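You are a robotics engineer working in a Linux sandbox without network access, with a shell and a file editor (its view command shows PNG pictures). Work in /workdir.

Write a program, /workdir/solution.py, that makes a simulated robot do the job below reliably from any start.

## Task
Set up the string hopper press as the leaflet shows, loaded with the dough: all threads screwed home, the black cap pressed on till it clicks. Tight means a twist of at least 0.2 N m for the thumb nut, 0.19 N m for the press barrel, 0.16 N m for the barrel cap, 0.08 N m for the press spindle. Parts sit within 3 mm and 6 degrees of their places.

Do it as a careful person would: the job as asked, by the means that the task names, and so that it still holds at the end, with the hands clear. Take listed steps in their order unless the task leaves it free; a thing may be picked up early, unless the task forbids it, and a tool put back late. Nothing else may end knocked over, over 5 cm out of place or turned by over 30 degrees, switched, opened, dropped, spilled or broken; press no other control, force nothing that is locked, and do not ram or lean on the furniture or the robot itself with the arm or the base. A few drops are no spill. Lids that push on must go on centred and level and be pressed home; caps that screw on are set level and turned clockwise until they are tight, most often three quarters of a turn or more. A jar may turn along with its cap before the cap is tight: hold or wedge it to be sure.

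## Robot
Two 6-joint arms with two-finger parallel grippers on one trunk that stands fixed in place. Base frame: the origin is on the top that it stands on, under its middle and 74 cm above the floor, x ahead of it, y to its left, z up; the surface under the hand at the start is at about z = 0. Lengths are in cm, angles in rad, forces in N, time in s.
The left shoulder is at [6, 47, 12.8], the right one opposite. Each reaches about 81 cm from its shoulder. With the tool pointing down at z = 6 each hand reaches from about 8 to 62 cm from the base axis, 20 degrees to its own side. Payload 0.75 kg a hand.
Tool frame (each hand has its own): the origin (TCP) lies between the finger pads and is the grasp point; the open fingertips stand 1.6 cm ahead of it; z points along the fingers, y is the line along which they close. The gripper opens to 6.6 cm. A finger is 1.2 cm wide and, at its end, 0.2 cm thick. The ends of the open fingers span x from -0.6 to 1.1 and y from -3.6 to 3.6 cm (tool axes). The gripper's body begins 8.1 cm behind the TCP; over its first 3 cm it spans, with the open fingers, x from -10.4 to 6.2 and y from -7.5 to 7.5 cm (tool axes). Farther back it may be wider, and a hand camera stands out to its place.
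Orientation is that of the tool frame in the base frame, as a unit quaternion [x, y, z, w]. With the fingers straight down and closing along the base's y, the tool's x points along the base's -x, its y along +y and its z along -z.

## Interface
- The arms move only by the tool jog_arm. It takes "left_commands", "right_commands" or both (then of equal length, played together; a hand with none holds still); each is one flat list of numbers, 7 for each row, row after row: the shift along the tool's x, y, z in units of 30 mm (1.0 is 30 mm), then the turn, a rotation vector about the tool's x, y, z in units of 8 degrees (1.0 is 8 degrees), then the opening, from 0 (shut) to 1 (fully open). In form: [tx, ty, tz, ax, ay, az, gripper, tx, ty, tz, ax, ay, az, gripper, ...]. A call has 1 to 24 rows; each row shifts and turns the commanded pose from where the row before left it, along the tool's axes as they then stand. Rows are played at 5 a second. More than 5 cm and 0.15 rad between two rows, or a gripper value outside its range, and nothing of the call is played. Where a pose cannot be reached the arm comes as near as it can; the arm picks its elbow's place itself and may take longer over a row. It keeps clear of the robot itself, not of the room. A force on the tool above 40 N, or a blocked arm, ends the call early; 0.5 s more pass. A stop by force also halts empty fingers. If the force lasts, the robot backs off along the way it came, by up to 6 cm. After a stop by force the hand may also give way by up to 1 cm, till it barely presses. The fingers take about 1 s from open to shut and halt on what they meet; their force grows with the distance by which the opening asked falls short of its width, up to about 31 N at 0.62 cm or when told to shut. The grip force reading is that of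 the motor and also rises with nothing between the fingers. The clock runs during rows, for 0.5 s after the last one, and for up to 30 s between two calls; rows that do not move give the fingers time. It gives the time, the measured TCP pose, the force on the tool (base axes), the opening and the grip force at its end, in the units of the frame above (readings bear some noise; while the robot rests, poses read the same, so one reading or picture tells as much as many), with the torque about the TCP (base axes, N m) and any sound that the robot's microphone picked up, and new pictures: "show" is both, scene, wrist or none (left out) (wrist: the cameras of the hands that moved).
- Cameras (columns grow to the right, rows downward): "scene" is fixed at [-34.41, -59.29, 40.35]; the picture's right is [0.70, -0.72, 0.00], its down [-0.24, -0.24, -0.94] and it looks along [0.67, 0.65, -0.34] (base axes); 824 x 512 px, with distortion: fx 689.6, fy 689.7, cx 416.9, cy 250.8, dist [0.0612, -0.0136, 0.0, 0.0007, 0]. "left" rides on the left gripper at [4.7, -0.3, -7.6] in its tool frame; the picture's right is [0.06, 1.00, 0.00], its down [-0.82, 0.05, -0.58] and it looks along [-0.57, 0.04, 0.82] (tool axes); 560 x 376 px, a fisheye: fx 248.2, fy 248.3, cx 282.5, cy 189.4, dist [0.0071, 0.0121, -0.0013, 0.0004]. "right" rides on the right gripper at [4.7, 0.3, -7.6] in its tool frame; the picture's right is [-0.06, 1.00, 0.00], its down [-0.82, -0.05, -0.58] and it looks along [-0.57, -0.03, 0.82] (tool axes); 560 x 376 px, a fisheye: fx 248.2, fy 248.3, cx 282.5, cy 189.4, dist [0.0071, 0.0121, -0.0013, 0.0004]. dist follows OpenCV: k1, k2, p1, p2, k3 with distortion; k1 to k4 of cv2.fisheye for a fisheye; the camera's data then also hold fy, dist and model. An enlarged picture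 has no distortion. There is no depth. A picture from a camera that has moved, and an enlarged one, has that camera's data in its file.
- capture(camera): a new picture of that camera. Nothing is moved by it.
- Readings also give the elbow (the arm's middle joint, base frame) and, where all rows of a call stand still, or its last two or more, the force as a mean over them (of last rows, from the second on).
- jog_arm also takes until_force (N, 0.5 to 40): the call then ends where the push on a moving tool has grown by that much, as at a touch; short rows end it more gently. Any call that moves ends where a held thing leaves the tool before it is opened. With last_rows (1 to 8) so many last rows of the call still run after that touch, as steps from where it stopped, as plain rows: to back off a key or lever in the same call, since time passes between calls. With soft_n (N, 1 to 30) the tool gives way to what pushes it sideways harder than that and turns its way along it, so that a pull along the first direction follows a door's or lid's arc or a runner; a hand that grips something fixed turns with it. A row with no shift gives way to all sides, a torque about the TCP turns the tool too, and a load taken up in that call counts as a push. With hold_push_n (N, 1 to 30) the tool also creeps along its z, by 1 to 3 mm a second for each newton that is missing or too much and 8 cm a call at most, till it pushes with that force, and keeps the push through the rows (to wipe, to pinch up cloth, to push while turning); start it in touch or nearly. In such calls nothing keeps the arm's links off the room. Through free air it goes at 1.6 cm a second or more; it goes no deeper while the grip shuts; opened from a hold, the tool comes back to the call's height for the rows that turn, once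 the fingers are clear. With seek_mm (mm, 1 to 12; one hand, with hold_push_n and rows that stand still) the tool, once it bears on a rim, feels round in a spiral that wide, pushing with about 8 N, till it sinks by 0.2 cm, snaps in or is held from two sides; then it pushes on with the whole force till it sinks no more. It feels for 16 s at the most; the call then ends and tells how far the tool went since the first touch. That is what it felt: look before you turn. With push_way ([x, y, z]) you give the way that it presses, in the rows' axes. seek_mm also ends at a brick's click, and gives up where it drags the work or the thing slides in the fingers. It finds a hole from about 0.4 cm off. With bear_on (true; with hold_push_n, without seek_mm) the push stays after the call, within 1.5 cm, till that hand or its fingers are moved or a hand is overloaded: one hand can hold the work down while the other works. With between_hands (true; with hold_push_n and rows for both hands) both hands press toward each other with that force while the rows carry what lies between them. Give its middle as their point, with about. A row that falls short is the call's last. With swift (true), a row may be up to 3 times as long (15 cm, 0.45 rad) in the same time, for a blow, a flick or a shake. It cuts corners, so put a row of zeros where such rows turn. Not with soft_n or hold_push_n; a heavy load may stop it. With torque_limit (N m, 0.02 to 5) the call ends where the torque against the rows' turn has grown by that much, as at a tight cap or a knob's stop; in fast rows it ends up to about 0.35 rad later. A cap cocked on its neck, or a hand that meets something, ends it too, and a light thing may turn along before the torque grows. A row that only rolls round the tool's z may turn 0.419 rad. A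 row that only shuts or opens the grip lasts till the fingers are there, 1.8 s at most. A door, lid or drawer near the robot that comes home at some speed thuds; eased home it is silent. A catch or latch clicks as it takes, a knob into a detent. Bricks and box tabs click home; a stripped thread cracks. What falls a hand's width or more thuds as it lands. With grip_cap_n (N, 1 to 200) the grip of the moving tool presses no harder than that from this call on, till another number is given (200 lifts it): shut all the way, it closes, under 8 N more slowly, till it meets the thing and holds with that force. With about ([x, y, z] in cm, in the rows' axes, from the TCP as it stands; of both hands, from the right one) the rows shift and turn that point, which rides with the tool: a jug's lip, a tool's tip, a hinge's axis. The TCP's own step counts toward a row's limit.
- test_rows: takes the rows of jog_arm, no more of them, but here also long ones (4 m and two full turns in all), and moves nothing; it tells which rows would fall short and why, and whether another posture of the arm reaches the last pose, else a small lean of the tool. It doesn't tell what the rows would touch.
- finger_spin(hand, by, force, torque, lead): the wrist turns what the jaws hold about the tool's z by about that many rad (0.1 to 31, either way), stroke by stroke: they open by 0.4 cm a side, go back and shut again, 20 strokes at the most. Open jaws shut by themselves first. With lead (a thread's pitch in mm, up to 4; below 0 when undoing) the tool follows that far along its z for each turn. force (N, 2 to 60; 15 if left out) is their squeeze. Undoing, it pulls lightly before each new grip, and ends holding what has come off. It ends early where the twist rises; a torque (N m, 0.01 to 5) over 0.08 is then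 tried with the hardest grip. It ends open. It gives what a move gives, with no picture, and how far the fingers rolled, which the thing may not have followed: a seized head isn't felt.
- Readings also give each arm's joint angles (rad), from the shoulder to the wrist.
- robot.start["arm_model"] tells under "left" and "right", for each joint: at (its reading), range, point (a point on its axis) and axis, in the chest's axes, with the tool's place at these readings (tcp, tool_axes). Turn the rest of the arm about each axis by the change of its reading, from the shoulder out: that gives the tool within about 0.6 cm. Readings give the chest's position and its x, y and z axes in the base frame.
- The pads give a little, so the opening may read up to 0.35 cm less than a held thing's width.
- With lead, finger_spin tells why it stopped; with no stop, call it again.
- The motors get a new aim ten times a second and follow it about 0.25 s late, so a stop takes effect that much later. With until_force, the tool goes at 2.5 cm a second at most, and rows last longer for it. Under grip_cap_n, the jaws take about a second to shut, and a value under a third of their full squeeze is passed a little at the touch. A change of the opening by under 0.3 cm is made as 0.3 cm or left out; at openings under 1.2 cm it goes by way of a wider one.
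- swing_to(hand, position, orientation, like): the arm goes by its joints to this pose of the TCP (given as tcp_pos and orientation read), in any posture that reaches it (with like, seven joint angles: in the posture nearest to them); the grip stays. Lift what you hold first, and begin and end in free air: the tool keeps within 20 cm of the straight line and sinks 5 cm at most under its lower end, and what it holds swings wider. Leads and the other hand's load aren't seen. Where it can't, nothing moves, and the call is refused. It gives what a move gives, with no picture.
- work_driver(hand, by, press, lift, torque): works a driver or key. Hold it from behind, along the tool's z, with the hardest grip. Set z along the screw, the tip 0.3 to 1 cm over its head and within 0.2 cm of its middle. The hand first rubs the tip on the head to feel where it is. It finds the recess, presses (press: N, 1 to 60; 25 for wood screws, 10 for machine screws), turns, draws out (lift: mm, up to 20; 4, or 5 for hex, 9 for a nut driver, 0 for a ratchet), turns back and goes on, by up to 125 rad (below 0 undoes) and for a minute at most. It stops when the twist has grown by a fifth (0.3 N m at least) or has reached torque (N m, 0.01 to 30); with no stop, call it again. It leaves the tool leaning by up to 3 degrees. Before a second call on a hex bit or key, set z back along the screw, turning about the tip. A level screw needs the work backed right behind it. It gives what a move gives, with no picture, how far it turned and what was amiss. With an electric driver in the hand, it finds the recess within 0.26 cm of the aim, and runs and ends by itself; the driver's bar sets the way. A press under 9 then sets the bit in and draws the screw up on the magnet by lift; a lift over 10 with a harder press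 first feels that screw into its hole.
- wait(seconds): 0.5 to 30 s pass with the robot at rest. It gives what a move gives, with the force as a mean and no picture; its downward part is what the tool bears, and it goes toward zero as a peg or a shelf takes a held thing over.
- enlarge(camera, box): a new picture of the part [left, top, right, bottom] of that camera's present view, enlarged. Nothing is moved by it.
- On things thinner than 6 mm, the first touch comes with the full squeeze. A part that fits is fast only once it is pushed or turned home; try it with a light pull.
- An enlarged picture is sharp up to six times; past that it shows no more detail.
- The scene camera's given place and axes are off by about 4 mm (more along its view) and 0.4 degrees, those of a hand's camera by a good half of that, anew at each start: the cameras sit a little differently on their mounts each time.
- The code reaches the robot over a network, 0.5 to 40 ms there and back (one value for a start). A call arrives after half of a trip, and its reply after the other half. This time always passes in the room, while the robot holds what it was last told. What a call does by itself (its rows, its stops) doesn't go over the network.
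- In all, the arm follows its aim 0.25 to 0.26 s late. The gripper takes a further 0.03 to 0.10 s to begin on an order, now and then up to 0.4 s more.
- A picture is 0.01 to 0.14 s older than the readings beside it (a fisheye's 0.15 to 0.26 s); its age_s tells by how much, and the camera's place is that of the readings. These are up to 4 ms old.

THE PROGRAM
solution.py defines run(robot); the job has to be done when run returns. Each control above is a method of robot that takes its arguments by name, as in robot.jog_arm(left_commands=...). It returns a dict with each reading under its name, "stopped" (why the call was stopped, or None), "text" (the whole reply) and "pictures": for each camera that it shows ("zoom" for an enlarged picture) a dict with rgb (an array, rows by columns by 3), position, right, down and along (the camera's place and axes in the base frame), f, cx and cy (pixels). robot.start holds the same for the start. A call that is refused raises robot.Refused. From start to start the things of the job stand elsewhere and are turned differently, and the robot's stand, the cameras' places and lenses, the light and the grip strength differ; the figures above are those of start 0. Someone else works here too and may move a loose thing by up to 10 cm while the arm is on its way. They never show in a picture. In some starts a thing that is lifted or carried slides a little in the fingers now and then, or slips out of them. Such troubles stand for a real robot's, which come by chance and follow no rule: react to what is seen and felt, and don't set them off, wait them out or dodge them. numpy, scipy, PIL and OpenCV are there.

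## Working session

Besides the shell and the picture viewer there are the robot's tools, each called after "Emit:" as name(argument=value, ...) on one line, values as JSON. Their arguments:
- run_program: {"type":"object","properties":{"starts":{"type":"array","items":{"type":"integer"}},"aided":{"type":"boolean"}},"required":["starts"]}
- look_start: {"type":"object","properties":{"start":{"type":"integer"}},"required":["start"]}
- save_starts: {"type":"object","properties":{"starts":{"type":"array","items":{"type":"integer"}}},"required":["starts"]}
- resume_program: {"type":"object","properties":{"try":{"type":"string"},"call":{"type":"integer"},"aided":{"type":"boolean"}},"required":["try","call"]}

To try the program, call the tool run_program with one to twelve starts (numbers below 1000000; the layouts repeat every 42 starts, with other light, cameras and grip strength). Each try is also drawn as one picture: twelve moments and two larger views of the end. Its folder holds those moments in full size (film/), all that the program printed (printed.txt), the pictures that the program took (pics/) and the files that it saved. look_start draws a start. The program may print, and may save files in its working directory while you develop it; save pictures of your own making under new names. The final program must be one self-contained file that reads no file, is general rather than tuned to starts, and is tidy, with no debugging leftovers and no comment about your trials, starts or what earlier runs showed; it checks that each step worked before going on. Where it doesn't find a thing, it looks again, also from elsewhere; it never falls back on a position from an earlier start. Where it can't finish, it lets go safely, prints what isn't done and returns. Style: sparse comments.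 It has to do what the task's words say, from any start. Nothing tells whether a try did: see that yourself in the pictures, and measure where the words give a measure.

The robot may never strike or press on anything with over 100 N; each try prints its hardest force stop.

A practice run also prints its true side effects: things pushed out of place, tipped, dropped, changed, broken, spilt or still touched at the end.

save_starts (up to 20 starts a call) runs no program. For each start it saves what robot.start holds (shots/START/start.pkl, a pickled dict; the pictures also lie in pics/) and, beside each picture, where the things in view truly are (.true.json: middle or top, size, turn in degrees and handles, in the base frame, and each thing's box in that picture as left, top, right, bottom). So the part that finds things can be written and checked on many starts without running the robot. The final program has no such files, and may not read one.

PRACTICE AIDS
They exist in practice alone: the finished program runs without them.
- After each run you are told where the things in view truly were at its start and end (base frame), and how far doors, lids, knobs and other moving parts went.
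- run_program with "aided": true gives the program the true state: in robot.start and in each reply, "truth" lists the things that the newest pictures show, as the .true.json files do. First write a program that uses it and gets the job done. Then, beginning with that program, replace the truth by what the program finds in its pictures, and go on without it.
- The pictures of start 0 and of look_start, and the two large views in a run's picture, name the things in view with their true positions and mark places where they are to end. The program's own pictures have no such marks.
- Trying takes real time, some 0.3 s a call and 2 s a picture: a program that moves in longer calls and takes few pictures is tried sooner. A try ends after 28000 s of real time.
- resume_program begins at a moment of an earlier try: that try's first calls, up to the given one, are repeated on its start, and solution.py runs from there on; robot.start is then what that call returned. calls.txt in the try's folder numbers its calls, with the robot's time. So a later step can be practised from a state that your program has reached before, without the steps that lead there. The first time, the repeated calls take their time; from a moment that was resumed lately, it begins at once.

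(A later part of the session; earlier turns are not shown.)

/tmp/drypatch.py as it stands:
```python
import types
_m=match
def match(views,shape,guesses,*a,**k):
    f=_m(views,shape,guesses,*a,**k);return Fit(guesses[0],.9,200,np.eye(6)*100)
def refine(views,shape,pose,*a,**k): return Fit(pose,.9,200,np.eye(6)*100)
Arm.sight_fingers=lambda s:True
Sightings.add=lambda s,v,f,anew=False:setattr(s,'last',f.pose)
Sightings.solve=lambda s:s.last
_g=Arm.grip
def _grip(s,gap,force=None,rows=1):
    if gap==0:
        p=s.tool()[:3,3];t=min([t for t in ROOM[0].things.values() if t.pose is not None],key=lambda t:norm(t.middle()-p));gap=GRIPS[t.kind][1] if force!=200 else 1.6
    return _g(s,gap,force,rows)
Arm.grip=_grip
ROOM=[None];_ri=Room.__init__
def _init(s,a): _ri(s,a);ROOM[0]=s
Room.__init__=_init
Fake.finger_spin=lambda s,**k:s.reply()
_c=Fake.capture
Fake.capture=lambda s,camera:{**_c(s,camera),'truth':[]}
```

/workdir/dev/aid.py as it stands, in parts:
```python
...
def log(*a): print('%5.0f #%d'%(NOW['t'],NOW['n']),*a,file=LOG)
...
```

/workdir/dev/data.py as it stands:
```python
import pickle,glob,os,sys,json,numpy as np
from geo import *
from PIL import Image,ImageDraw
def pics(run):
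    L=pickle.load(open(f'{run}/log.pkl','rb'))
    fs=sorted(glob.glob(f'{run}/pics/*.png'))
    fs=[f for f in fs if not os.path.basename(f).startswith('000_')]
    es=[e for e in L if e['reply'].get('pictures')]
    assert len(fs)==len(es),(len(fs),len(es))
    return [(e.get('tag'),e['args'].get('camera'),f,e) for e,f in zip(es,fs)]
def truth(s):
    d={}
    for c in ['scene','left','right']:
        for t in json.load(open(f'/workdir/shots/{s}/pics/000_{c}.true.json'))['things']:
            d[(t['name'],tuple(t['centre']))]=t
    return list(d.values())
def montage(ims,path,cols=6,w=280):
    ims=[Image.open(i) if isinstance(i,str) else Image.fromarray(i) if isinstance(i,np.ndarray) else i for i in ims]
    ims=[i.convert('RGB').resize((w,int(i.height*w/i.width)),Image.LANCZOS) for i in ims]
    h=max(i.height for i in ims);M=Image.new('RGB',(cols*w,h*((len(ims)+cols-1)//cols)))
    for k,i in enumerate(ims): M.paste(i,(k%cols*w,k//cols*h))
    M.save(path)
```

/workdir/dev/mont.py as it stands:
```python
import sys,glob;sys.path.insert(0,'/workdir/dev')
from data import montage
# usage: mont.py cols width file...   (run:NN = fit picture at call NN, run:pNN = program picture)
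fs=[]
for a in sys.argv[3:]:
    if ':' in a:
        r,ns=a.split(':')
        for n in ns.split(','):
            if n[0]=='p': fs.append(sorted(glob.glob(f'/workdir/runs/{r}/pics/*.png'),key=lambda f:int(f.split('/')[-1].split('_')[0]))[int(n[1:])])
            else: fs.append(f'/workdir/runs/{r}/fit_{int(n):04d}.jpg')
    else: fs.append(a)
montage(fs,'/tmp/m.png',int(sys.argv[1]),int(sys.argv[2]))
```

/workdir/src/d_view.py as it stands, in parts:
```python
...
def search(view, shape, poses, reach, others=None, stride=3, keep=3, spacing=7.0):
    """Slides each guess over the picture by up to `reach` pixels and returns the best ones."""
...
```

View /tmp/m1.png

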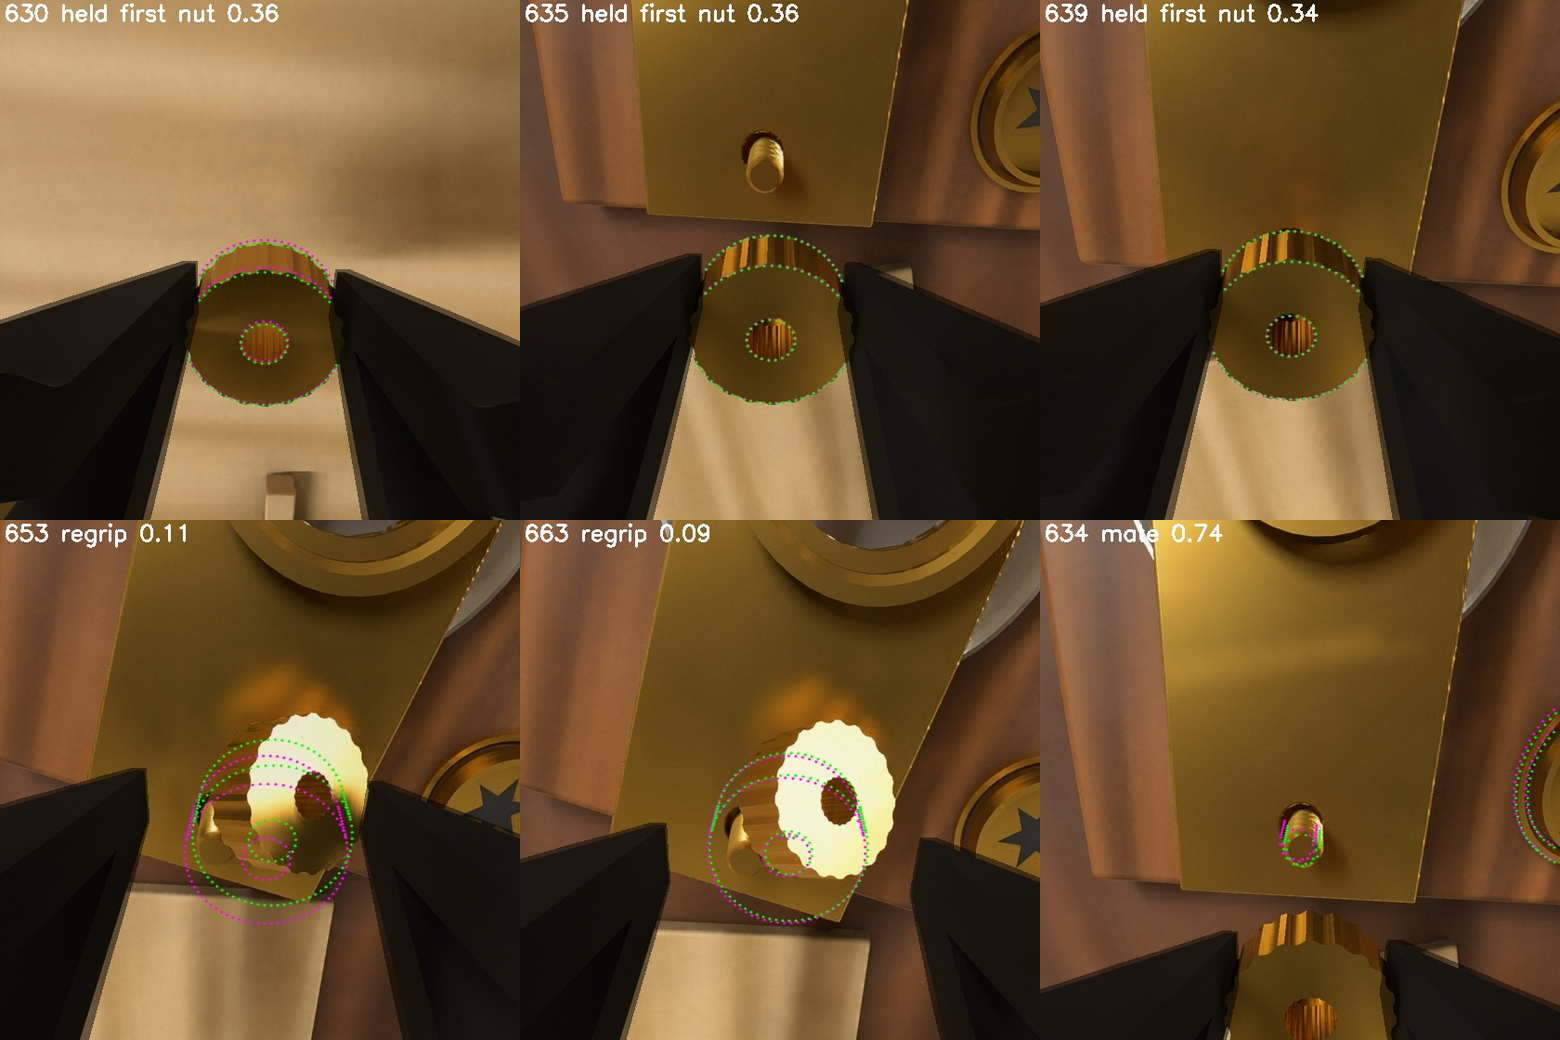

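View /tmp/m.png

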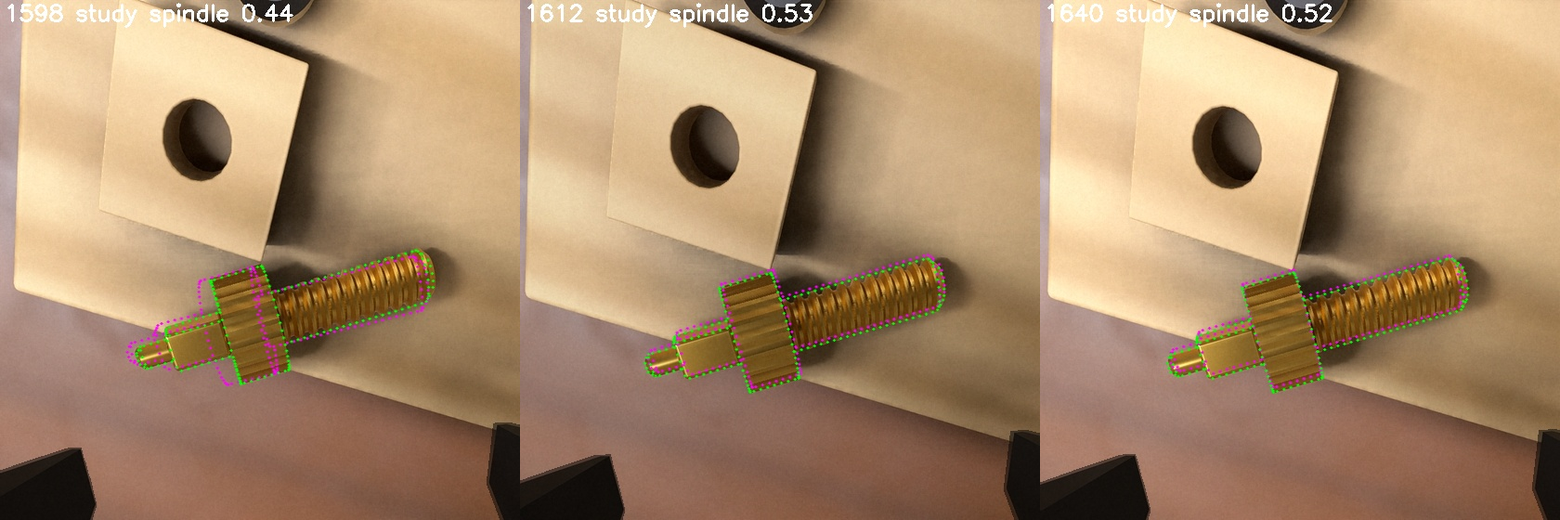

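```bash
cd /workdir && cat > dev/sinks.py <<'E'
import sys,glob,re
pat=sys.argv[1];kinds=sys.argv[2].split(',')
for f in sorted(glob.glob(f'runs/{pat}/log.txt')):
    step=None
    for l in open(f):
        if '=====' in l: step=l.split('===== ')[1].strip()
        elif step and any(k in step for k in kinds) and re.search(sys.argv[3] if len(sys.argv)>3 else r' sink ',l): print(f[5:-8],step,l.strip()[:130])
E
python dev/sinks.py '027*' nut
```

```text
027_start1 first nut 711 #640 sink l off [-0.04 -0.27  0.56] [-1.  -0.1  0. ] gap 2.70 sq 33.4 F [ 0. -2. 13.] 0.05
027_start1 first nut 712 #641 sink l off [-0.08 -0.39  0.33] [-1.4 -0.3 -0.1] gap 2.70 sq 33.5 F [-2.  1.  8.] 0.3
027_start12 first nut 661 #649 sink l off [ 0.05  0.08 -0.09] [-0.1 -0.2 -0.2] gap 2.69 sq 25.6 F [ 2. -1.  8.] 0.05
027_start12 second nut 909 #845 sink l off [ 0.06  0.   -0.07] [0.1 0.  0. ] gap 2.62 sq 26.4 F [0. 1. 7.] 0.05
027_start15 first nut 659 #794 sink l off [-0.02 -0.    0.03] [-0.  -0.1 -0.2] gap 2.70 sq 29.7 F [-0. -2.  4.] 0.05
027_start15 second nut 838 #937 sink l off [ 0.03 -0.02 -0.07] [-0.1 -0.2 -0. ] gap 2.65 sq 29.8 F [ 2. -9. 16.] 0.05
027_start20 first nut 952 #902 sink l off [-0.06 -0.07  0.37] [-0.4  0.3 -0. ] gap 2.68 sq 23.2 F [ 1. -1.  3.] 0.05
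027_start20 first nut 954 #903 sink l off [-0.11 -0.05  0.08] [-0.4  0.3 -0.1] gap 2.68 sq 22.4 F [-0. -1. 14.] 0.3
027_start20 second nut 1140 #1059 sink l off [-0.05 -0.06  0.07] [-0.   0.2 -0.3] gap 2.66 sq 23.2 F [-2.  1.  8.] 0.05
027_start21 first nut 624 #600 sink l off [ 0.04 -0.02  0.02] [-0.2  0.1  0.2] gap 2.69 sq 32.5 F [ 1. -2. 10.] 0.05
027_start21 second nut 798 #742 sink l off [ 0.02 -0.05 -0.01] [-0.6 -0.  -0.4] gap 2.62 sq 33.2 F [  3. -10.  15.] 0.05
027_start4 first nut 654 #641 sink l off [ 0.03 -0.07 -0.03] [-0.2 -0.   0.3] gap 2.68 sq 33.4 F [ 0. -2.  3.] 0.05
027_start4 second nut 904 #829 sink r off [0.03 0.11 0.33] [ 0.  -0.   0.1] gap 2.64 sq 33.0 F [ 0.  0. 13.] 0.05
027_start5 first nut 656 #603 sink l off [ 0.19 -0.04  0.67] [-0.4 -0.3  0. ] gap 2.70 sq 33.1 F [  3. -10.  10.] 0.05
027_start5 first nut 658 #604 sink l off [ 0.24 -0.09  0.63] [-0.9 -0.4  0.1] gap 2.70 sq 32.9 F [ 0.  6. 10.] 0.3
027_start5 first nut 661 #605 sink l off [ 0.  -0.1  0.5] [-0.2  0.1  0. ] gap 2.70 sq 32.5 F [  1. -11.   0.] 0.3
027_start5 first nut 665 #606 sink l off [-0.03 -0.2   0.08] [-0.5 -0.  -0.2] gap 2.70 sq 32.9 F [  1. -14.   0.] 0.4
027_start5 second nut 846 #762 sink l off [ 0.02  0.   -0.07] [ 0.2 -0.1 -0.1] gap 2.70 sq 32.6 F [ 3. -6. 14.] 0.05
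027_start9 first nut 761 #698 sink l off [ 0.05  0.13 -0.11] [-0.1 -0.   0.1] gap 2.74 sq 22.0 F [ 1. -2.  7.] 0.05
027_start9 second nut 987 #895 sink l off [-0.04 -0.01  0.03] [-0.2  0.1 -0.4] gap 2.64 sq 21.9 F [-1.  1. 11.] 0.05
```

```bash
cd /workdir && python dev/sinks.py '027*' 'barrel,piston,cap,spindle,wheel' | cut -c5-
```

```text
start12 barrel 1227 #1103 sink l off [ 0.07 -0.    0.25] [0.1 0.  0.3] gap 4.69 sq 25.2 F [-1.  6.  7.] 0.05
start12 barrel 1229 #1104 sink l off [0.07 0.01 0.24] [-0.   0.2  0.4] gap 4.69 sq 24.9 F [ 5.  2. 10.] 0.3
start12 barrel 1232 #1105 sink l off [0.06 0.02 0.23] [-0.  -0.   0.1] gap 4.69 sq 25.3 F [ 9. -6. -1.] 0.3
start12 barrel 1236 #1106 sink l off [0.05 0.02 0.26] [-0.1 -0.1  0. ] gap 4.69 sq 24.7 F [ 8. -6.  0.] 0.4
start12 piston 1400 #1237 sink r off [-0.02  0.01  0.06] [ 0.2  0.2 -0. ] gap 1.30 sq 26.2 F [ 6. 15.  5.] 0.05
start12 cap 1470 #1299 sink r off [ 0.05  0.03 -0.07] [0.2 0.2 0.1] gap 2.54 sq 25.5 F [ 5. 15.  4.] 0.05
start12 spindle 1645 #1440 sink r off [0.   0.05 0.03] [ 0.4  0.5 -0.3] gap 2.69 sq 26.0 F [ 1.  1. 13.] 0.05
start12 wheel 1857 #1607 sink r off [0.   0.09 0.07] [ 0.4 -0.   0.2] gap 2.35 sq 26.0 F [3. 9. 3.] 0.05
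start12 black cap 1976 #1790 sink r off [0.23 0.05 0.7 ] [ 1.3 -0.2 -0.1] gap 1.86 sq 25.7 F [ 2. 13.  7.] 0.05
start12 black cap 1978 #1791 sink r off [ 0.01  0.08 -0.06] [ 0.2 -0.  -0. ] gap 1.86 sq 25.7 F [ 1.  5. 11.] 0.3
start15 barrel 1164 #1262 sink r off [0.05 0.03 0.05] [ 0.1  0.5 -0.2] gap 4.70 sq 30.1 F [4. 2. 6.] 0.05
start15 piston 1326 #1390 sink r off [-0.03 -0.01 -0.13] [ 0.3 -0.1  0.1] gap 1.30 sq 29.6 F [ 2. 15.  3.] 0.05
start15 cap 1381 #1433 sink r off [-0.1  -0.06 -0.07] [ 0.2  0.  -0.1] gap 2.51 sq 29.7 F [ 0.  4. -4.] 0.05
start15 spindle 1510 #1543 sink r off [0.01 0.03 0.13] [0.  0.  0.3] gap 2.70 sq 29.8 F [3. 8. 2.] 0.05
start15 wheel 1706 #1699 sink r off [-0.01 -0.01 -0.18] [-0.1  0.1 -0.2] gap 2.51 sq 29.7 F [ 2. 15.  5.] 0.05
start15 black cap 1765 #1744 sink r off [0.07 0.05 0.29] [ 0.2  0.  -0.1] gap 1.86 sq 29.9 F [ 4. 13.  7.] 0.05
start20 barrel 1454 #1311 sink r off [-0.04  0.04  0.02] [ 0.1 -0.2  0.4] gap 4.75 sq 23.0 F [ 2.  4. 13.] 0.05
start20 piston 1612 #1448 sink r off [-0.04  0.09 -0.04] [0.4 0.1 0.2] gap 1.30 sq 23.3 F [ 4. 10.  3.] 0.05
start20 cap 1680 #1507 sink r off [-0.03  0.06 -0.06] [0.2 0.1 0.1] gap 2.48 sq 23.0 F [ 1.  9. -3.] 0.05
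start21 barrel 1130 #1069 sink r off [-0.08  0.09  0.39] [ 0.6 -0.4  0.1] gap 4.69 sq 33.1 F [-2. -1.  9.] 0.05
start21 barrel 1132 #1070 sink r off [-0.04  0.18  0.38] [ 1.1 -0.3  0.1] gap 4.69 sq 32.9 F [-2. -1. 10.] 0.3
start21 barrel 1135 #1071 sink r off [-0.07  0.07  0.36] [ 0.8 -0.2  0.1] gap 4.69 sq 33.1 F [ 2.  7. -2.] 0.3
start21 barrel 1139 #1072 sink r off [-0.15  0.14  0.15] [ 0.5 -0.   0.6] gap 4.69 sq 32.9 F [ 3. 14. -5.] 0.4
start21 piston 1297 #1196 sink r off [-0.06  0.07  0.02] [0.2 0.1 0.2] gap 1.29 sq 33.1 F [ 4. 18.  3.] 0.05
start21 cap 1360 #1246 sink r off [-0.1  -0.02 -0.  ] [-0. -0.  0.] gap 2.52 sq 32.9 F [ 4. 16.  3.] 0.05
start21 spindle 1539 #1409 sink r off [ 0.01 -0.01  0.05] [ 0.2  0.1 -0. ] gap 2.62 sq 32.9 F [ 4. 11.  3.] 0.05
start21 wheel 1735 #1561 sink r off [-0.08  0.03  0.04] [ 0.2 -0.2  0.2] gap 2.34 sq 33.2 F [ 6. 17.  7.] 0.05
start21 black cap 1789 #1606 sink r off [-0.01 -0.04  0.24] [ 0.3 -0.   0.3] gap 1.82 sq 33.1 F [ 5. 14.  7.] 0.05
start4 barrel 1225 #1103 sink r off [0.07 0.16 0.37] [ 0.1  0.1 -0.5] gap 4.76 sq 32.6 F [ 1. -1.  6.] 0.05
start4 barrel 1227 #1104 sink r off [0.08 0.21 0.34] [ 0.3  0.5 -1. ] gap 4.76 sq 32.6 F [ 5.  3. 11.] 0.3
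start4 barrel 1230 #1105 sink r off [0.02 0.16 0.36] [ 0.6  0.1 -0.4] gap 4.76 sq 32.7 F [7. 7. 1.] 0.3
start4 barrel 1234 #1106 sink r off [-0.04 -0.01  0.07] [ 0.4 -0.  -0.1] gap 4.72 sq 32.8 F [8. 3. 1.] 0.4
start4 piston 1384 #1229 sink r off [ 0.04  0.06 -0.2 ] [-0.2  0.1  0. ] gap 1.28 sq 32.8 F [1. 1. 4.] 0.05
start4 cap 1447 #1278 sink r off [ 0.15 -0.02  0.42] [ 0.7 -0.3  0.1] gap 2.44 sq 32.5 F [ 4. 13.  5.] 0.05
start4 cap 1449 #1279 sink r off [0.3  0.05 0.26] [ 1.  -0.3  0.1] gap 2.44 sq 32.9 F [ 1. -3.  6.] 0.3
start4 cap 1452 #1280 sink r off [ 0.11 -0.02 -0.02] [ 0.4 -0.1 -0.2] gap 2.44 sq 33.0 F [ 4. 12.  2.] 0.3
start4 spindle 1662 #1512 sink r off [-0.    0.02  0.22] [ 0.3  0.5 -0.4] gap 2.68 sq 33.1 F [ 3.  2. 16.] 0.05
start4 spindle 1664 #1513 sink r off [-0.    0.02  0.22] [ 0.7  0.3 -0.5] gap 2.68 sq 32.9 F [ 3. -0. 17.] 0.3
start4 spindle 1667 #1514 sink r off [-0.01 -0.01  0.2 ] [ 0.8  0.2 -0.4] gap 2.68 sq 33.4 F [4. 7. 4.] 0.3
start4 spindle 1671 #1515 sink r off [-0.02 -0.01  0.21] [ 0.9  0.2 -0.4] gap 2.68 sq 33.0 F [5. 8. 6.] 0.4
start4 wheel 1864 #1671 sink r off [0.04 0.05 0.14] [ 0.  -0.1 -0. ] gap 2.48 sq 32.8 F [ 3. 13.  6.] 0.05
start4 black cap 1969 #1749 sink r off [0.   0.01 0.31] [ 0.3 -0.  -0.2] gap 1.92 sq 33.3 F [ 3. 13.  7.] 0.05
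start5 barrel 1225 #1075 sink r off [0.03 0.02 0.06] [0.1 0.1 0.1] gap 4.76 sq 33.4 F [ 1. -3.  6.] 0.05
start5 piston 1385 #1209 sink r off [ 0.03  0.05 -0.12] [-0.1 -0.1  0.1] gap 1.28 sq 32.6 F [-1. -2.  2.] 0.05
start5 cap 1444 #1253 sink r off [0.01 0.   0.06] [-0.  -0.1  0.1] gap 2.52 sq 33.1 F [2. 6. 1.] 0.05
start5 spindle 1587 #1396 sink r off [ 0.05  0.07 -0.03] [ 0.2  0.2 -0.4] gap 2.70 sq 32.6 F [-0. -2.  6.] 0.05
start5 wheel 1769 #1546 sink r off [-0.02  0.02 -0.07] [-0.3  0.2  0.5] gap 2.52 sq 32.8 F [ 3. 14.  5.] 0.05
start5 black cap 1825 #1623 sink r off [-0.04 -0.09 -0.01] [ 0.1 -0.1 -0.1] gap 1.88 sq 32.9 F [ 5. 15.  8.] 0.05
start9 barrel 1392 #1221 sink r off [0.14 0.21 0.27] [ 0.5 -0.3 -0.3] gap 4.78 sq 21.7 F [-2. -4.  2.] 0.05
start9 barrel 1393 #1222 sink r off [0.14 0.21 0.28] [ 0.7 -0.1 -0.3] gap 4.78 sq 21.9 F [2. 1. 6.] 0.3
start9 barrel 1396 #1223 sink r off [0.03 0.32 0.23] [ 0.4 -0.1 -0.5] gap 4.78 sq 22.1 F [ 5.  7. -2.] 0.3
start9 barrel 1400 #1224 sink r off [ 0.07  0.04 -0.01] [ 0.2 -0.2  0.3] gap 4.78 sq 22.0 F [ 7.  5. -2.] 0.4
start9 piston 1572 #1357 sink r off [-0.02  0.08  0.05] [0.2 0.1 0.4] gap 1.32 sq 22.0 F [ 2. 14.  2.] 0.05
start9 cap 1624 #1397 sink r off [-0.03  0.05 -0.03] [-0.1  0.   0.1] gap 2.47 sq 22.5 F [ 2. 14.  2.] 0.05
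start9 spindle 1798 #1534 sink l off [ 0.04 -0.06  0.15] [ 0.2 -0.3  0.3] gap 2.64 sq 22.1 F [ 6. -6.  1.] 0.05
start9 wheel 2009 #1710 sink r off [-0.06 -0.05  0.03] [-0.  -0.  -0.1] gap 2.45 sq 21.8 F [ 2. 11.  4.] 0.05
start9 black cap 2071 #1758 sink r off [-0.02  0.08  0.05] [ 0.  -0.5  0.1] gap 1.87 sq 22.3 F [1. 2. 4.] 0.05
start9 black cap 2093 #1778 sink r off [0.01 0.06 0.03] [ 0.2 -0.2  0.2] gap 1.85 sq 22.0 F [1. 6. 4.] 0.05
```

```bash
cd /workdir && python dev/sinks.py '027*' 'saucer' ' sink | verify |held' | cut -c5- | awk '!s[$1 $4 $5]++' | grep -v held; python dev/sinks.py '027*' 'dough,steel,bridge' ' sink ' | cut -c5-;  python dev/sinks.py '027*' 'star,ribbon,noodle' ' sink ' | cut -c5-90
```

```text
start1 saucer 520 #493 sink l off [-0.1  -0.14 -0.14] [-0.4 -0.2  0.1] gap 0.11 sq 32.8 F [-2.  8.  1.] 0.05
start1 saucer 524 #499 verify l [1.05 0.05 0.02 0.  ] [ 0.22 -0.14  0.02]
start1 saucer 549 #514 verify l [1.05 0.05 0.02 0.  ] [ 0.22 -0.14  0.02]
start1 saucer 603 #557 sink l off [-0.13 -0.01 -0.13] [-0.1  0.3  0. ] gap 0.11 sq 33.3 F [ 1. -2.  8.] 0.05
start1 saucer 608 #563 verify l [0.8  0.04 0.03 0.  ] [ 0.11 -0.17  0.01]
start12 saucer 550 #556 sink l off [-0.12  0.12 -0.03] [ 0.   0.3 -0.1] gap 0.13 sq 25.5 F [ 2. -2.  7.] 0.05
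start12 saucer 554 #562 verify l [1.04 0.08 0.09 0.  ] [-0.16 -0.2   0.02]
start15 saucer 540 #703 sink l off [0.08 0.04 0.02] [-0.2 -0.4 -0.2] gap 0.14 sq 29.9 F [ 1. -1.  5.] 0.05
start15 saucer 545 #709 verify l [0.45 0.01 0.07 0.  ] [0.03 0.11 0.  ]
start20 saucer 652 #566 sink l off [ 0.09 -0.2   0.01] [-0.  -0.1  0.2] gap 0.13 sq 23.0 F [ 0. -0.  6.] 0.05
start20 saucer 657 #572 verify l [1.08 0.11 0.1  0.  ] [-0.15 -0.22  0.03]
start20 saucer 678 #586 verify l [1.08 0.11 0.1  0.  ] [-0.15 -0.22  0.03]
start20 saucer 815 #707 sink r off [-0.01  0.09  0.08] [ 0.4 -0.1  0. ] gap 0.13 sq 23.6 F [-2. -6.  5.] 0.05
start20 saucer 820 #713 verify l [0.29 0.17 0.02 0.  ] [ 0.06  0.04 -0.05]
start21 saucer 497 #498 sink l off [ 0.02 -0.04 -0.01] [ 0.1  0.1 -0. ] gap 0.17 sq 33.0 F [1. 2. 8.] 0.05
start21 saucer 502 #504 verify l [0.5  0.07 0.04 0.  ] [ 0.12  0.   -0.02]
start4 saucer 533 #547 sink l off [ 0.02 -0.02 -0.08] [-0.   0.  -0.1] gap 0.16 sq 32.3 F [ 2. -3.  9.] 0.05
start4 saucer 537 #553 verify l [0.41 0.11 0.1  0.  ] [-0.1   0.01  0.03]
start5 saucer 519 #483 sink l off [0.14 0.02 0.05] [ 0.1  0.1 -0.1] gap 0.12 sq 33.0 F [-2.  4.  6.] 0.05
start5 saucer 524 #489 verify l [0.2  0.02 0.01 0.  ] [ 0.05  0.02 -0.  ]
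start9 saucer 642 #520 sink l off [ 0.11 -0.   -0.06] [-0.1  0.   0.1] gap 0.12 sq 22.0 F [ 2. -0. 11.] 0.05
start9 saucer 648 #526 verify l [0.64 0.15 0.08 0.  ] [ 0.1  -0.12  0.04]
start1 bridge 658 #598 sink l off [ 0.01 -0.04 -0.14] [0.3 0.2 0.1] gap 5.56 sq 32.6 F [ 2. -8. 12.] 0.05
start12 bridge 611 #609 sink l off [0.06 0.06 0.08] [0.1 0.1 0.1] gap 5.57 sq 26.1 F [-1.  1.  9.] 0.05
start12 steel disc 1091 #988 sink r off [-0.03  0.02  0.13] [-0.2  0.2  0.2] gap 3.90 sq 17.9 F [ 2.  7. 15.] 0.05
start12 dough 1149 #1036 sink r off [0.17 0.07 0.04] [ 0.1 -0.1 -0. ] gap 2.96 sq 2.0 F [ 8. 19.  2.] 0.05
start15 bridge 600 #752 sink l off [ 0.08  0.02 -0.06] [ 0.4 -0.1  0.1] gap 5.56 sq 29.9 F [ 2. -4.  9.] 0.05
start15 steel disc 1033 #1144 sink r off [ 0.   -0.03  0.15] [ 0.3 -0.   0. ] gap 3.92 sq 17.2 F [-1. -3. 11.] 0.05
start15 dough 1091 #1192 sink r off [ 0.02  0.03 -0.3 ] [-0.1 -0.1  0. ] gap 2.81 sq 3.7 F [1. 6. 6.] 0.05
start20 bridge 889 #767 sink l off [ 0.01 -0.08  0.01] [-0.4  0.4  0.2] gap 5.58 sq 23.3 F [-2. -2.  9.] 0.05
start20 steel disc 1332 #1213 sink r off [0.01 0.06 0.02] [ 0.1 -0.2  0. ] gap 3.85 sq 17.6 F [ 2.  8. 16.] 0.05
start20 dough 1386 #1255 sink r off [-0.02  0.01 -0.23] [ 0.1 -0.1  0.2] gap 2.88 sq 3.1 F [0. 2. 6.] 0.05
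start21 bridge 553 #540 sink l off [ 0.09  0.08 -0.02] [ 0.3 -0.1  0.1] gap 5.56 sq 32.9 F [ 2. -2. 12.] 0.05
start21 steel disc 1000 #939 sink r off [ 0.   -0.02  0.19] [ 0.  -0.1  0.1] gap 3.92 sq 19.2 F [ 2.  7. 17.] 0.05
start21 dough 1055 #983 sink r off [-0.23  0.08  0.13] [ 0.1 -0.   0.2] gap 2.76 sq 4.4 F [ 4. 14.  2.] 0.05
start4 bridge 597 #598 sink l off [ 0.06 -0.09 -0.07] [-0.  -0.2 -0.2] gap 5.56 sq 32.8 F [ 1. -5. 10.] 0.05
start4 steel disc 1094 #983 sink r off [-0.1   0.03  0.17] [-0.1  0.1  0.1] gap 3.88 sq 18.9 F [-0.  2. 17.] 0.05
start4 dough 1153 #1031 sink r off [-0.01  0.09  0.06] [0.4 0.  0.3] gap 2.76 sq 4.6 F [2. 3. 8.] 0.05
start5 bridge 585 #536 sink l off [ 0.11 -0.03  0.98] [-0.4 -0.2 -0.1] gap 5.57 sq 33.1 F [-0.  1. 18.] 0.05
start5 bridge 587 #537 sink l off [ 0.12 -0.    0.97] [-0.7 -0.4 -0.2] gap 5.57 sq 32.9 F [-3. 11. 15.] 0.3
start5 bridge 590 #538 sink l off [ 0.01 -0.03  0.17] [0.1 0.  0.2] gap 5.57 sq 32.6 F [  5. -15.  -4.] 0.3
start5 steel disc 1028 #906 sink r off [0.01 0.12 0.16] [ 0.1 -0.2  0.6] gap 3.86 sq 18.5 F [ 1.  1. 11.] 0.05
start5 steel disc 1095 #961 sink r off [0.01 0.02 0.15] [ 0.   0.  -0.1] gap 3.92 sq 18.2 F [-1. -0.  9.] 0.05
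start5 dough 1152 #1007 sink r off [0.1  0.08 0.05] [-0.2  0.1 -0.1] gap 2.78 sq 4.8 F [1. 1. 7.] 0.05
start9 bridge 698 #564 sink l off [0.07 0.02 0.04] [ 0.2 -0.1 -0. ] gap 5.57 sq 21.4 F [ 2. -3. 14.] 0.05
start9 steel disc 1173 #1044 sink r off [-0.06 -0.05  0.08] [ 0.1  0.1 -0.2] gap 3.89 sq 21.7 F [-2. -6.  7.] 0.05
start9 dough 1314 #1149 sink r off [-0.11 -0.07 -0.36] [-0.3  0.1  0.1] gap 2.98 sq 2.6 F [ 3. 16.  6.] 0.05
start1 star disc 344 #249 sink l off [ 0.   -0.   -0.01] [ 0.2 -0.1 -0.2] gap 3.91 sq 
start1 ribbon disc 404 #361 sink l off [-0.01 -0.11 -0.1 ] [-0.2  0.1  0.3] gap 3.91 s
start1 noodle disc 458 #442 sink l off [ 0.08 -0.04 -0.07] [-0.2 -0.2 -0.3] gap 3.91 s
start12 star disc 325 #225 sink l off [ 0.15 -0.01 -0.  ] [-0.2 -0.1 -0.1] gap 3.90 sq
start12 ribbon disc 374 #349 sink l off [0.08 0.09 0.07] [-0.2 -0.2 -0.1] gap 3.87 sq 
start12 noodle disc 428 #464 sink l off [-0.    0.01  0.02] [-0.  -0.  -0.2] gap 3.89 
start15 star disc 362 #300 sink l off [ 0.02 -0.03  0.02] [ 0.2 -0.3 -0.1] gap 3.92 sq
start15 ribbon disc 427 #540 sink l off [-0.02 -0.05  0.06] [ 0.1 -0.   0. ] gap 3.92 
start15 noodle disc 481 #637 sink l off [ 0.1  -0.05 -0.01] [ 0.1 -0.2 -0.2] gap 3.86 
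start20 star disc 472 #374 sink l off [ 0.07  0.09 -0.05] [-0.   0.4  0.4] gap 3.91 sq
start20 ribbon disc 537 #460 sink l off [ 0.14 -0.03 -0.13] [-0.2  0.1  0.1] gap 3.89 
start20 noodle disc 594 #507 sink l off [ 0.05  0.03 -0.01] [-0.4 -0.2  0.1] gap 3.89 
start21 star disc 339 #257 sink l off [-0.07  0.04  0.03] [-0.2  0.1 -0.2] gap 3.85 sq
start21 ribbon disc 388 #353 sink l off [ 0.   -0.08 -0.04] [-0.3  0.   0.1] gap 3.85 
start21 noodle disc 440 #433 sink l off [-0.08  0.05 -0.09] [ 0.   0.2 -0.3] gap 3.88 
start4 star disc 364 #277 sink l off [ 0.04 -0.06  0.04] [ 0.1 -0.1 -0. ] gap 3.88 sq 
start4 ribbon disc 422 #362 sink l off [-0.03 -0.09 -0.04] [0.4 0.  0. ] gap 3.84 sq 1
start4 noodle disc 480 #489 sink l off [ 0.   -0.1  -0.02] [ 0.1  0.2 -0.1] gap 3.92 s
start5 star disc 341 #231 sink l off [ 0.16 -0.05 -0.07] [ 0.1 -0.1  0.4] gap 3.86 sq 
start5 ribbon disc 405 #346 sink l off [0.13 0.06 0.08] [ 0.  -0.3 -0. ] gap 3.89 sq 2
start5 noodle disc 463 #438 sink l off [0.08 0.06 0.01] [ 0.  -0.2 -0.1] gap 3.86 sq 1
start9 star disc 470 #369 sink l off [ 0.08 -0.06 -0.  ] [-0.1  0.2  0.2] gap 3.84 sq 
start9 ribbon disc 526 #415 sink l off [-0.    0.09  0.  ] [-0.1  0.1  0.2] gap 3.89 s
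start9 noodle disc 585 #469 sink l off [ 0.06  0.02 -0.06] [ 0.2 -0.2  0.3] gap 3.89 s
```

```bash
cd /workdir && sed -n '/===== saucer/,/#560/p' runs/027_start12/log.txt | cut -c1-150 | head -24; echo; sed -n '/===== barrel/,/#1095/p' runs/027_start12/log.txt | cut -c1-150 | head -20; echo; sed -n '/===== steel/,/#930/p' runs/027_start5/log.txt | cut -c1-150 | tail -22 | head -24
```

```text
  432 #470 ===== saucer
  432 #470 SAVED saucer tests 159 cpu 98 rss 524
  447 #480 study saucer l 0.63 n896 [ 0.08 -0.02 -0.05] [-0.1  0.1 -0. ] ERR [-0.58 -0.04  0.12] tilt 0/0
  457 #485 saucer l 0.71 n388 [ 0.14 -0.01  0.09] [-0.  -0.1 -0. ] ERR [-0.45 -0.04  0.21] tilt 0/0
  467 #494 TROUBLE the fingers missed the saucer
  480 #503 study saucer l 0.57 n1027 [-1.07 -0.02 -0.08] [ 0.   0.1 -0.2] ERR [-0.51 -0.06  0.14] tilt 0/0
  491 #508 saucer l 0.73 n386 [-0.01  0.03  0.01] [-0. -0.  0.] ERR [-0.52 -0.03  0.15] tilt 0/0
  500 #516 TROUBLE the fingers missed the saucer
  513 #525 study saucer l 0.74 n1031 [-1.38  0.16 -0.02] [0.  0.  0.2] ERR [-0.6  -0.07  0.14] tilt 0/0
  523 #530 saucer l 0.71 n388 [-0.02 -0.01 -0.03] [0. 0. 0.] ERR [-0.62 -0.08  0.11] tilt 0/0
  530 #536 grip l off [ 0.02 -0.05 -0.  ] [-0.1  0.1 -0. ] gap 0.13 sq 26.1 F [-2.  0.  0.]
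  532 #539 held saucer l 0.67 n183 [ 0.01 -0.13 -0.  ] [-2.   1.2 -5.9] 
  532 #539 held saucer l 0.69 n184 [-0.01 -0.16 -0.02] [-2.2  1.4 -5.9] 
  538 #544 station l 0.66 n212 [ 0.03 -0.01 -0.06] [-0.5 -0.4 -0.1] ERR [-0.78  0.16 -0.11] tilt 0/0 dyaw 1
  538 #545 mate l 0.75 n463 [-0.04 -0.02  0.06] [0.1 0.1 0.3] 
  538 #546 held saucer l 0.69 n181 [-0.02 -0.03 -0.03] [-0.2  0.  -0.2] 
  538 #546 held saucer l 0.70 n182 [-0.04 -0.05 -0.07] [-0.2  0.2 -0.4] 
  548 #555 held saucer l 0.69 n180 [-0.01 -0.02  0.01] [-0.3  0.1 -0.1] 
  548 #555 held saucer l 0.70 n180 [ 0.03 -0.02  0.01] [-0.4  0.   0.4] 
  550 #556 sink l off [-0.12  0.12 -0.03] [ 0.   0.3 -0.1] gap 0.13 sq 25.5 F [ 2. -2.  7.] 0.05
  554 #561 station l 0.57 n467 [-0.04 -0.06 -0.  ] [ 0.2 -0.   0.1] ERR [-0.82  0.09 -0.11] tilt 0/0 dyaw 1
  554 #562 mate l 0.65 n703 [ 0.02 -0.    0.09] [-0.1  0.2  0.1] 
  554 #562 seat saucer l 0.73 n322 [-0.18  0.2   0.02] [0.4 0.2 0. ] ERR [-0.31  0.01  0.01] tilt 0/0
  554 #562 verify l [1.04 0.08 0.09 0.  ] [-0.16 -0.2   0.02]

 1154 #1042 ===== barrel
 1154 #1042 SAVED barrel tests 163 cpu 129 rss 524
 1167 #1050 study barrel r 0.43 n844 [-0.19 -0.2   0.27] [-1.4 -0.1 -0.3] ERR [ 0.01  0.02 -0.27] tilt 95/94
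 1181 #1055 barrel l 0.71 n380 [0.12 0.35 0.07] [1.6 0.2 0.4] ERR [ 0.09  0.38 -0.08] tilt 93/94
 1192 #1065 grip l off [ 0.01 -0.08 -0.02] [ 0.1 -0.2  0.2] gap 4.70 sq 25.9 F [-2.  2.  0.]
 1194 #1068 held barrel l 0.59 n310 [-0.05  0.01 -0.  ] [-0.1 -1.5 -0.9] 
 1194 #1068 held barrel l 0.60 n311 [-0.05  0.01 -0.  ] [-0.2 -1.5 -0.8] 
 1196 #1071   !! stopped in row 7 (left hand): the arm was blocked; the commanded pose is now the measured  []
 1196 #1071 TROUBLE the left arm was stopped: stopped in row 7 (left hand): the arm was blocked; the commanded pose is now the mea
 1199 #1074 held barrel l 0.09 n428 [ 0.34 -0.02  0.15] [0.1 1.7 1.5] 
 1199 #1074 held barrel l 0.69 n620 [-0.08  0.01  0.04] [  0.  -29.7   0.1] 
 1206 #1082 station l 0.54 n294 [-0.08 -0.09 -0.3 ] [-0.   0.1  0.3] ERR [-0.8  -0.13 -0.21] tilt 1/0 dyaw 1
 1206 #1083 mate l 0.65 n330 [-0.01 -0.02  0.03] [-0.   0.2 -0.3] 
 1206 #1084 held barrel l 0.64 n525 [ 0. -0. -0.] [-0.  0. -0.] 
 1206 #1084 held barrel l 0.64 n525 [ 0. -0. -0.] [-0.  0. -0.] 
 1212 #1090 held barrel l 0.65 n525 [ 0.  0. -0.] [ 0.  0. -0.] 
 1212 #1090 held barrel l 0.65 n525 [ 0.  0. -0.] [ 0.  0. -0.] 
 1227 #1103 sink l off [ 0.07 -0.    0.25] [0.1 0.  0.3] gap 4.69 sq 25.2 F [-1.  6.  7.] 0.05
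 1229 #1104 sink l off [0.07 0.01 0.24] [-0.   0.2  0.4] gap 4.69 sq 24.9 F [ 5.  2. 10.] 0.3
 1232 #1105 sink l off [0.06 0.02 0.23] [-0.  -0.   0.1] gap 4.69 sq 25.3 F [ 9. -6. -1.] 0.3

 1787 #1560 study black cap r 0.67 n232 [-0.08  0.01  0.08] [ 4.  -0.5 -4.7] ERR [ 0.04 -0.13  0.05] tilt 34/34
 1796 #1593 black cap r 0.74 n174 [ 0.01  0.1  -0.07] [-0.1 -0.7 -0. ] ERR [ 0.04 -0.03 -0.03] tilt 35/34
 1803 #1599 grip r off [-0.03 -0.12  0.01] [-0.1 -0.4 -0.1] gap 1.88 sq 32.8 F [ 1.  4. -1.]
 1806 #1602 held black cap r 0.83 n129 [ 0.03  0.01 -0.02] [ 1.   0.6 -0.2] 
 1806 #1602 held black cap r 0.84 n129 [ 0.04  0.01 -0.02] [ 1.1  0.7 -0.1] 
 1811 #1607 station r 0.43 n556 [-0.09  0.05 -0.01] [ 0.4  0.3 -0.3] ERR [ 0.26 -0.6   0.01] tilt 1/0 dyaw -0
 1811 #1608 mate r 0.42 n97 [0.06 0.08 0.01] [-0. -0.  1.] 
 1811 #1609 held black cap r 0.67 n132 [ 0.02  0.   -0.03] [-0.  -0.2  0. ] 
 1811 #1609 held black cap r 0.67 n132 [ 0.02  0.   -0.04] [-0.  -0.2  0. ] 
 1823 #1622 held black cap r 0.57 n130 [ 0.02  0.   -0.04] [-0.3  0.2  0.1] 
 1823 #1622 held black cap r 0.56 n132 [ 0.15  0.02 -0.4 ] [-0.4 -1.   0.1] 
 1825 #1623 sink r off [-0.04 -0.09 -0.01] [ 0.1 -0.1 -0.1] gap 1.88 sq 32.9 F [ 5. 15.  8.] 0.05
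 1827 #1625 press r off [-0.01 -0.05 -0.01] [ 0.6 -0.2  0. ] gap 1.88 sq 32.7 F [ 6. 16.  8.] 0.3
 1828 #1626   !!  ['heard: snap']
 1828 #1626 press r off [-0.02  0.02 -0.15] [ 0.8 -0.3  0.1] gap 1.88 sq 33.1 F [ 3.  9. 19.] 0.55
 1833 #1631 station r 0.46 n687 [ 0.05 -0.04  0.02] [ 0.  -0.   0.3] ERR [ 0.32 -0.64  0.03] tilt 1/0 dyaw -0
 1833 #1632 mate r 0.40 n1515 [-0.    0.03  0.01] [ 0.  -0.2  0. ] 
 1833 #1632 seat black cap r 0.79 n183 [0.01 0.06 0.09] [-0.1 -0.2 -0. ] ERR [ 0.19 -0.24  0.15] tilt 1/0
 1833 #1632 verify l [0.12 0.19 0.06 0.  ] [-0.01 -0.06  0.09]
 1833 #1632 verify l [0.12 0.19 0.06 0.  ] [-0.01 -0.06  0.09]
 1833 #1632 verify l [0.12 0.19 0.06 0.  ] [-0.01 -0.06  0.09]
 1833 #1632 DONE
```

```bash
cd /workdir && sed -n '486,496p;1066,1073p' runs/027_start12/calls.txt | cut -c1-220; ls runs/027_start12 | grep -v fit_ | head -40; ls runs/027_start12/film; python dev/mont.py 3 520 027_start12:485,503,508,1055,1068,1074
```

```text
486 458.7 s jog_arm
487 459.6 s jog_arm
488 461.5 s jog_arm
489 462.4 s jog_arm
490 463.3 s jog_arm
491 464.3 s jog_arm
492 465.0 s jog_arm
493 466.1 s jog_arm
494 467.4 s jog_arm
495 469.1 s jog_arm
496 470.5 s jog_arm
1066 1193.4 s jog_arm
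1067 1194.1 s jog_arm
1068 1194.1 s enlarge
1069 1194.3 s test_rows
1070 1194.3 s test_rows
1071 1196.3 s jog_arm
1072 1198.6 s jog_arm
1073 1199.3 s jog_arm
calls.txt
film
film.png
log.txt
looks_0157.pkl
looks_0802.pkl
pics
printed.txt
solution.py
state_barrel.pkl
state_base.pkl
state_black_cap.pkl
state_bridge.pkl
state_cap.pkl
state_dough.pkl
state_first_nut.pkl
state_noodle_disc.pkl
state_piston.pkl
state_ribbon_disc.pkl
state_saucer.pkl
state_second_nut.pkl
state_spindle.pkl
state_star_disc.pkl
state_steel_disc.pkl
state_wheel.pkl
00_0s.png
01_55s.png
02_111s.png
03_163s.png
04_298s.png
05_457s.png
06_706s.png
07_922s.png
08_1139s.png
09_1332s.png
10_1641s.png
11_2000s.png
```

View /tmp/m.png

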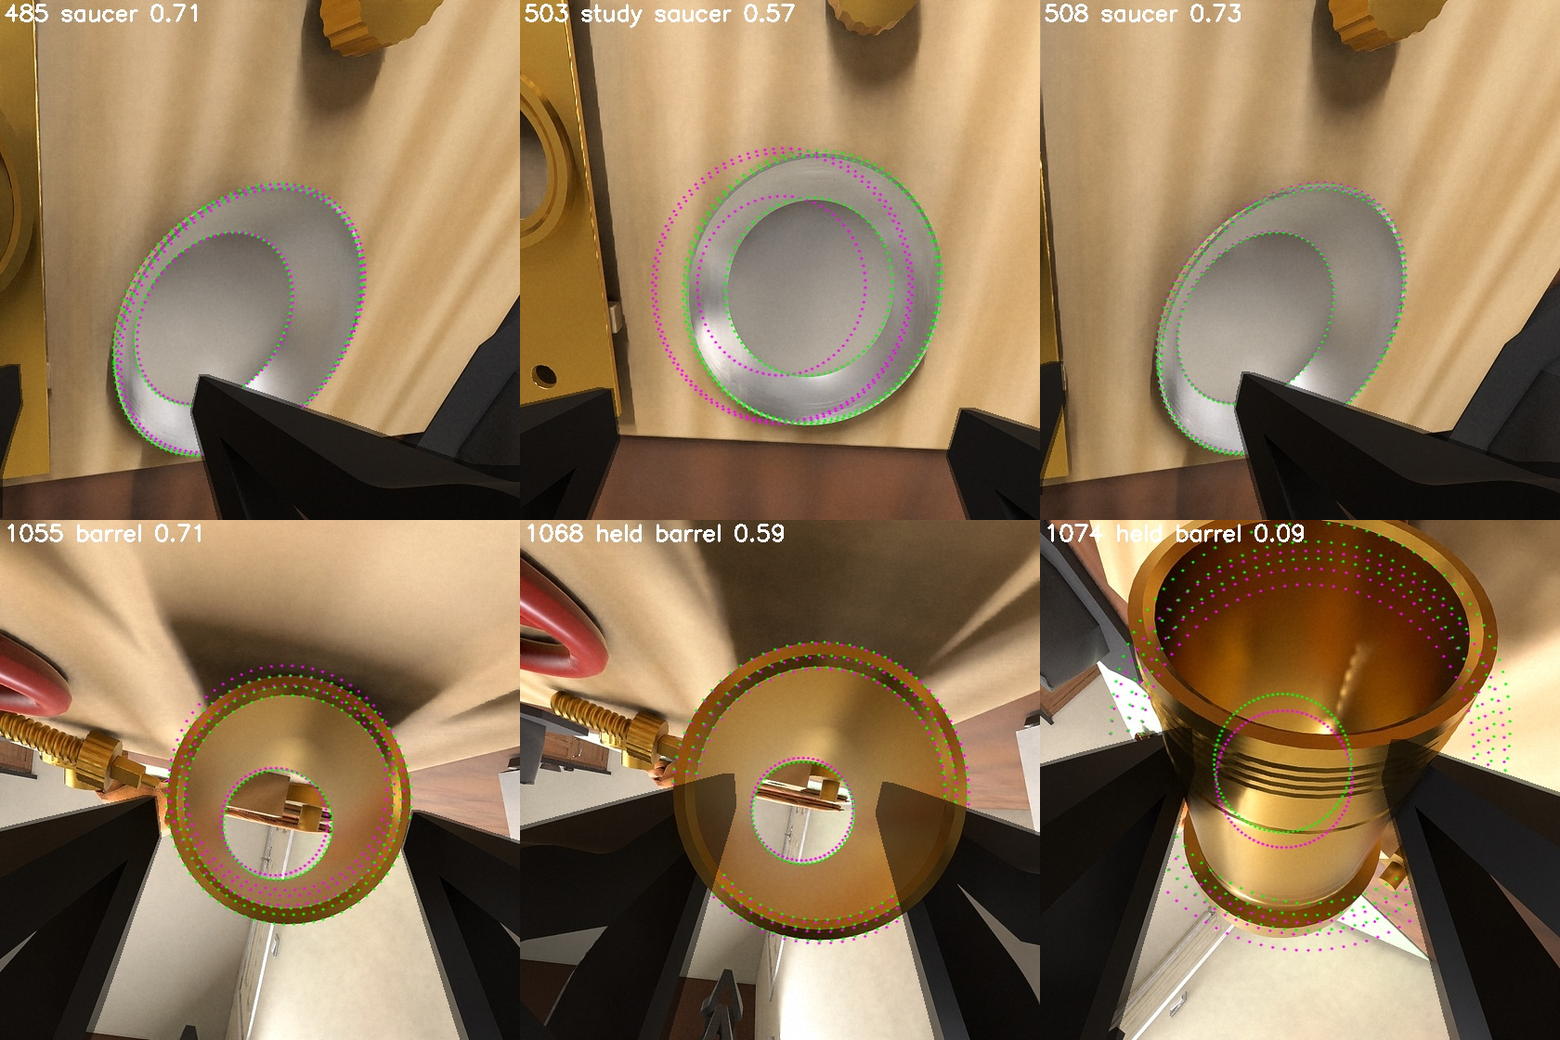

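```bash
cd /workdir && cat dev/dry.py; cat dev/why.py | head -40
```

```text
import sys;sys.path.insert(0,'/workdir/dev')
from fake import *
os.makedirs('/tmp/w',exist_ok=True);os.chdir('/tmp/w')
for f in sorted(glob.glob('/workdir/src/*.py')): exec(compile(open(f).read(),f,'exec'))
for f in ['dev/aid.py','dev/drypatch.py']+sys.argv[2:]: exec(compile(open('/workdir/'+f).read(),f,'exec'))
for n in map(int,sys.argv[1].split(',')):
    LOG=open(f'/tmp/w/log{n}.txt','w',buffering=1);TRUTH.clear()
    r=Fake(n);t=time.time();run(r);print('start',n,'sim',round(r.t),'calls',r.calls,'pics',r.pictures,'cpu',round(time.time()-t,1),flush=True)
def _why(s,thing,goal,leans,lift):
    h=s.hands;room=s.room
    print(' ',thing.name,thing.middle().round(1),'axis',thing.pose[:3,2],'anchor',room.anchor[:2,3],'goal',goal[:3,3].round(1),'near',[(t.name,round(norm(t.middle()-thing.middle()),1)) for t in room.things.values() if t is not thing and t.pose is not None and norm(t.middle()-thing.middle())<8])
    for arm in s.arms:
        out=[]
        for lean in ALL_LEANS:
            F,_=grasps(thing.kind,[lean]);c=h.costs(arm,thing.pose@F,3.)[1];ok=np.flatnonzero(np.isfinite(c))
            if len(ok):
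                so=room.solids([thing])
                out.append('%d:%d own%.1f hand%.1f all%.1f'%(lean,len(ok),max(h.room_for(arm,thing.pose@F[k],thing.kind,thing.solid(),False) for k in ok),max(h.room_for(arm,thing.pose@F[k],thing.kind,so,False) for k in ok),max(h.room_for(arm,thing.pose@F[k],thing.kind,so) for k in ok)))
        print('   ',arm.hand,out[:12],'end',[l for l in leans if np.isfinite(h.ease(arm,thing,goal,l,lift))])
    if thing.name in os.environ.get("WHO",thing.name): raise SystemExit
    return _rl(s,thing,goal,leans,lift)
_rl=Job.relay;Job.relay=_why
```

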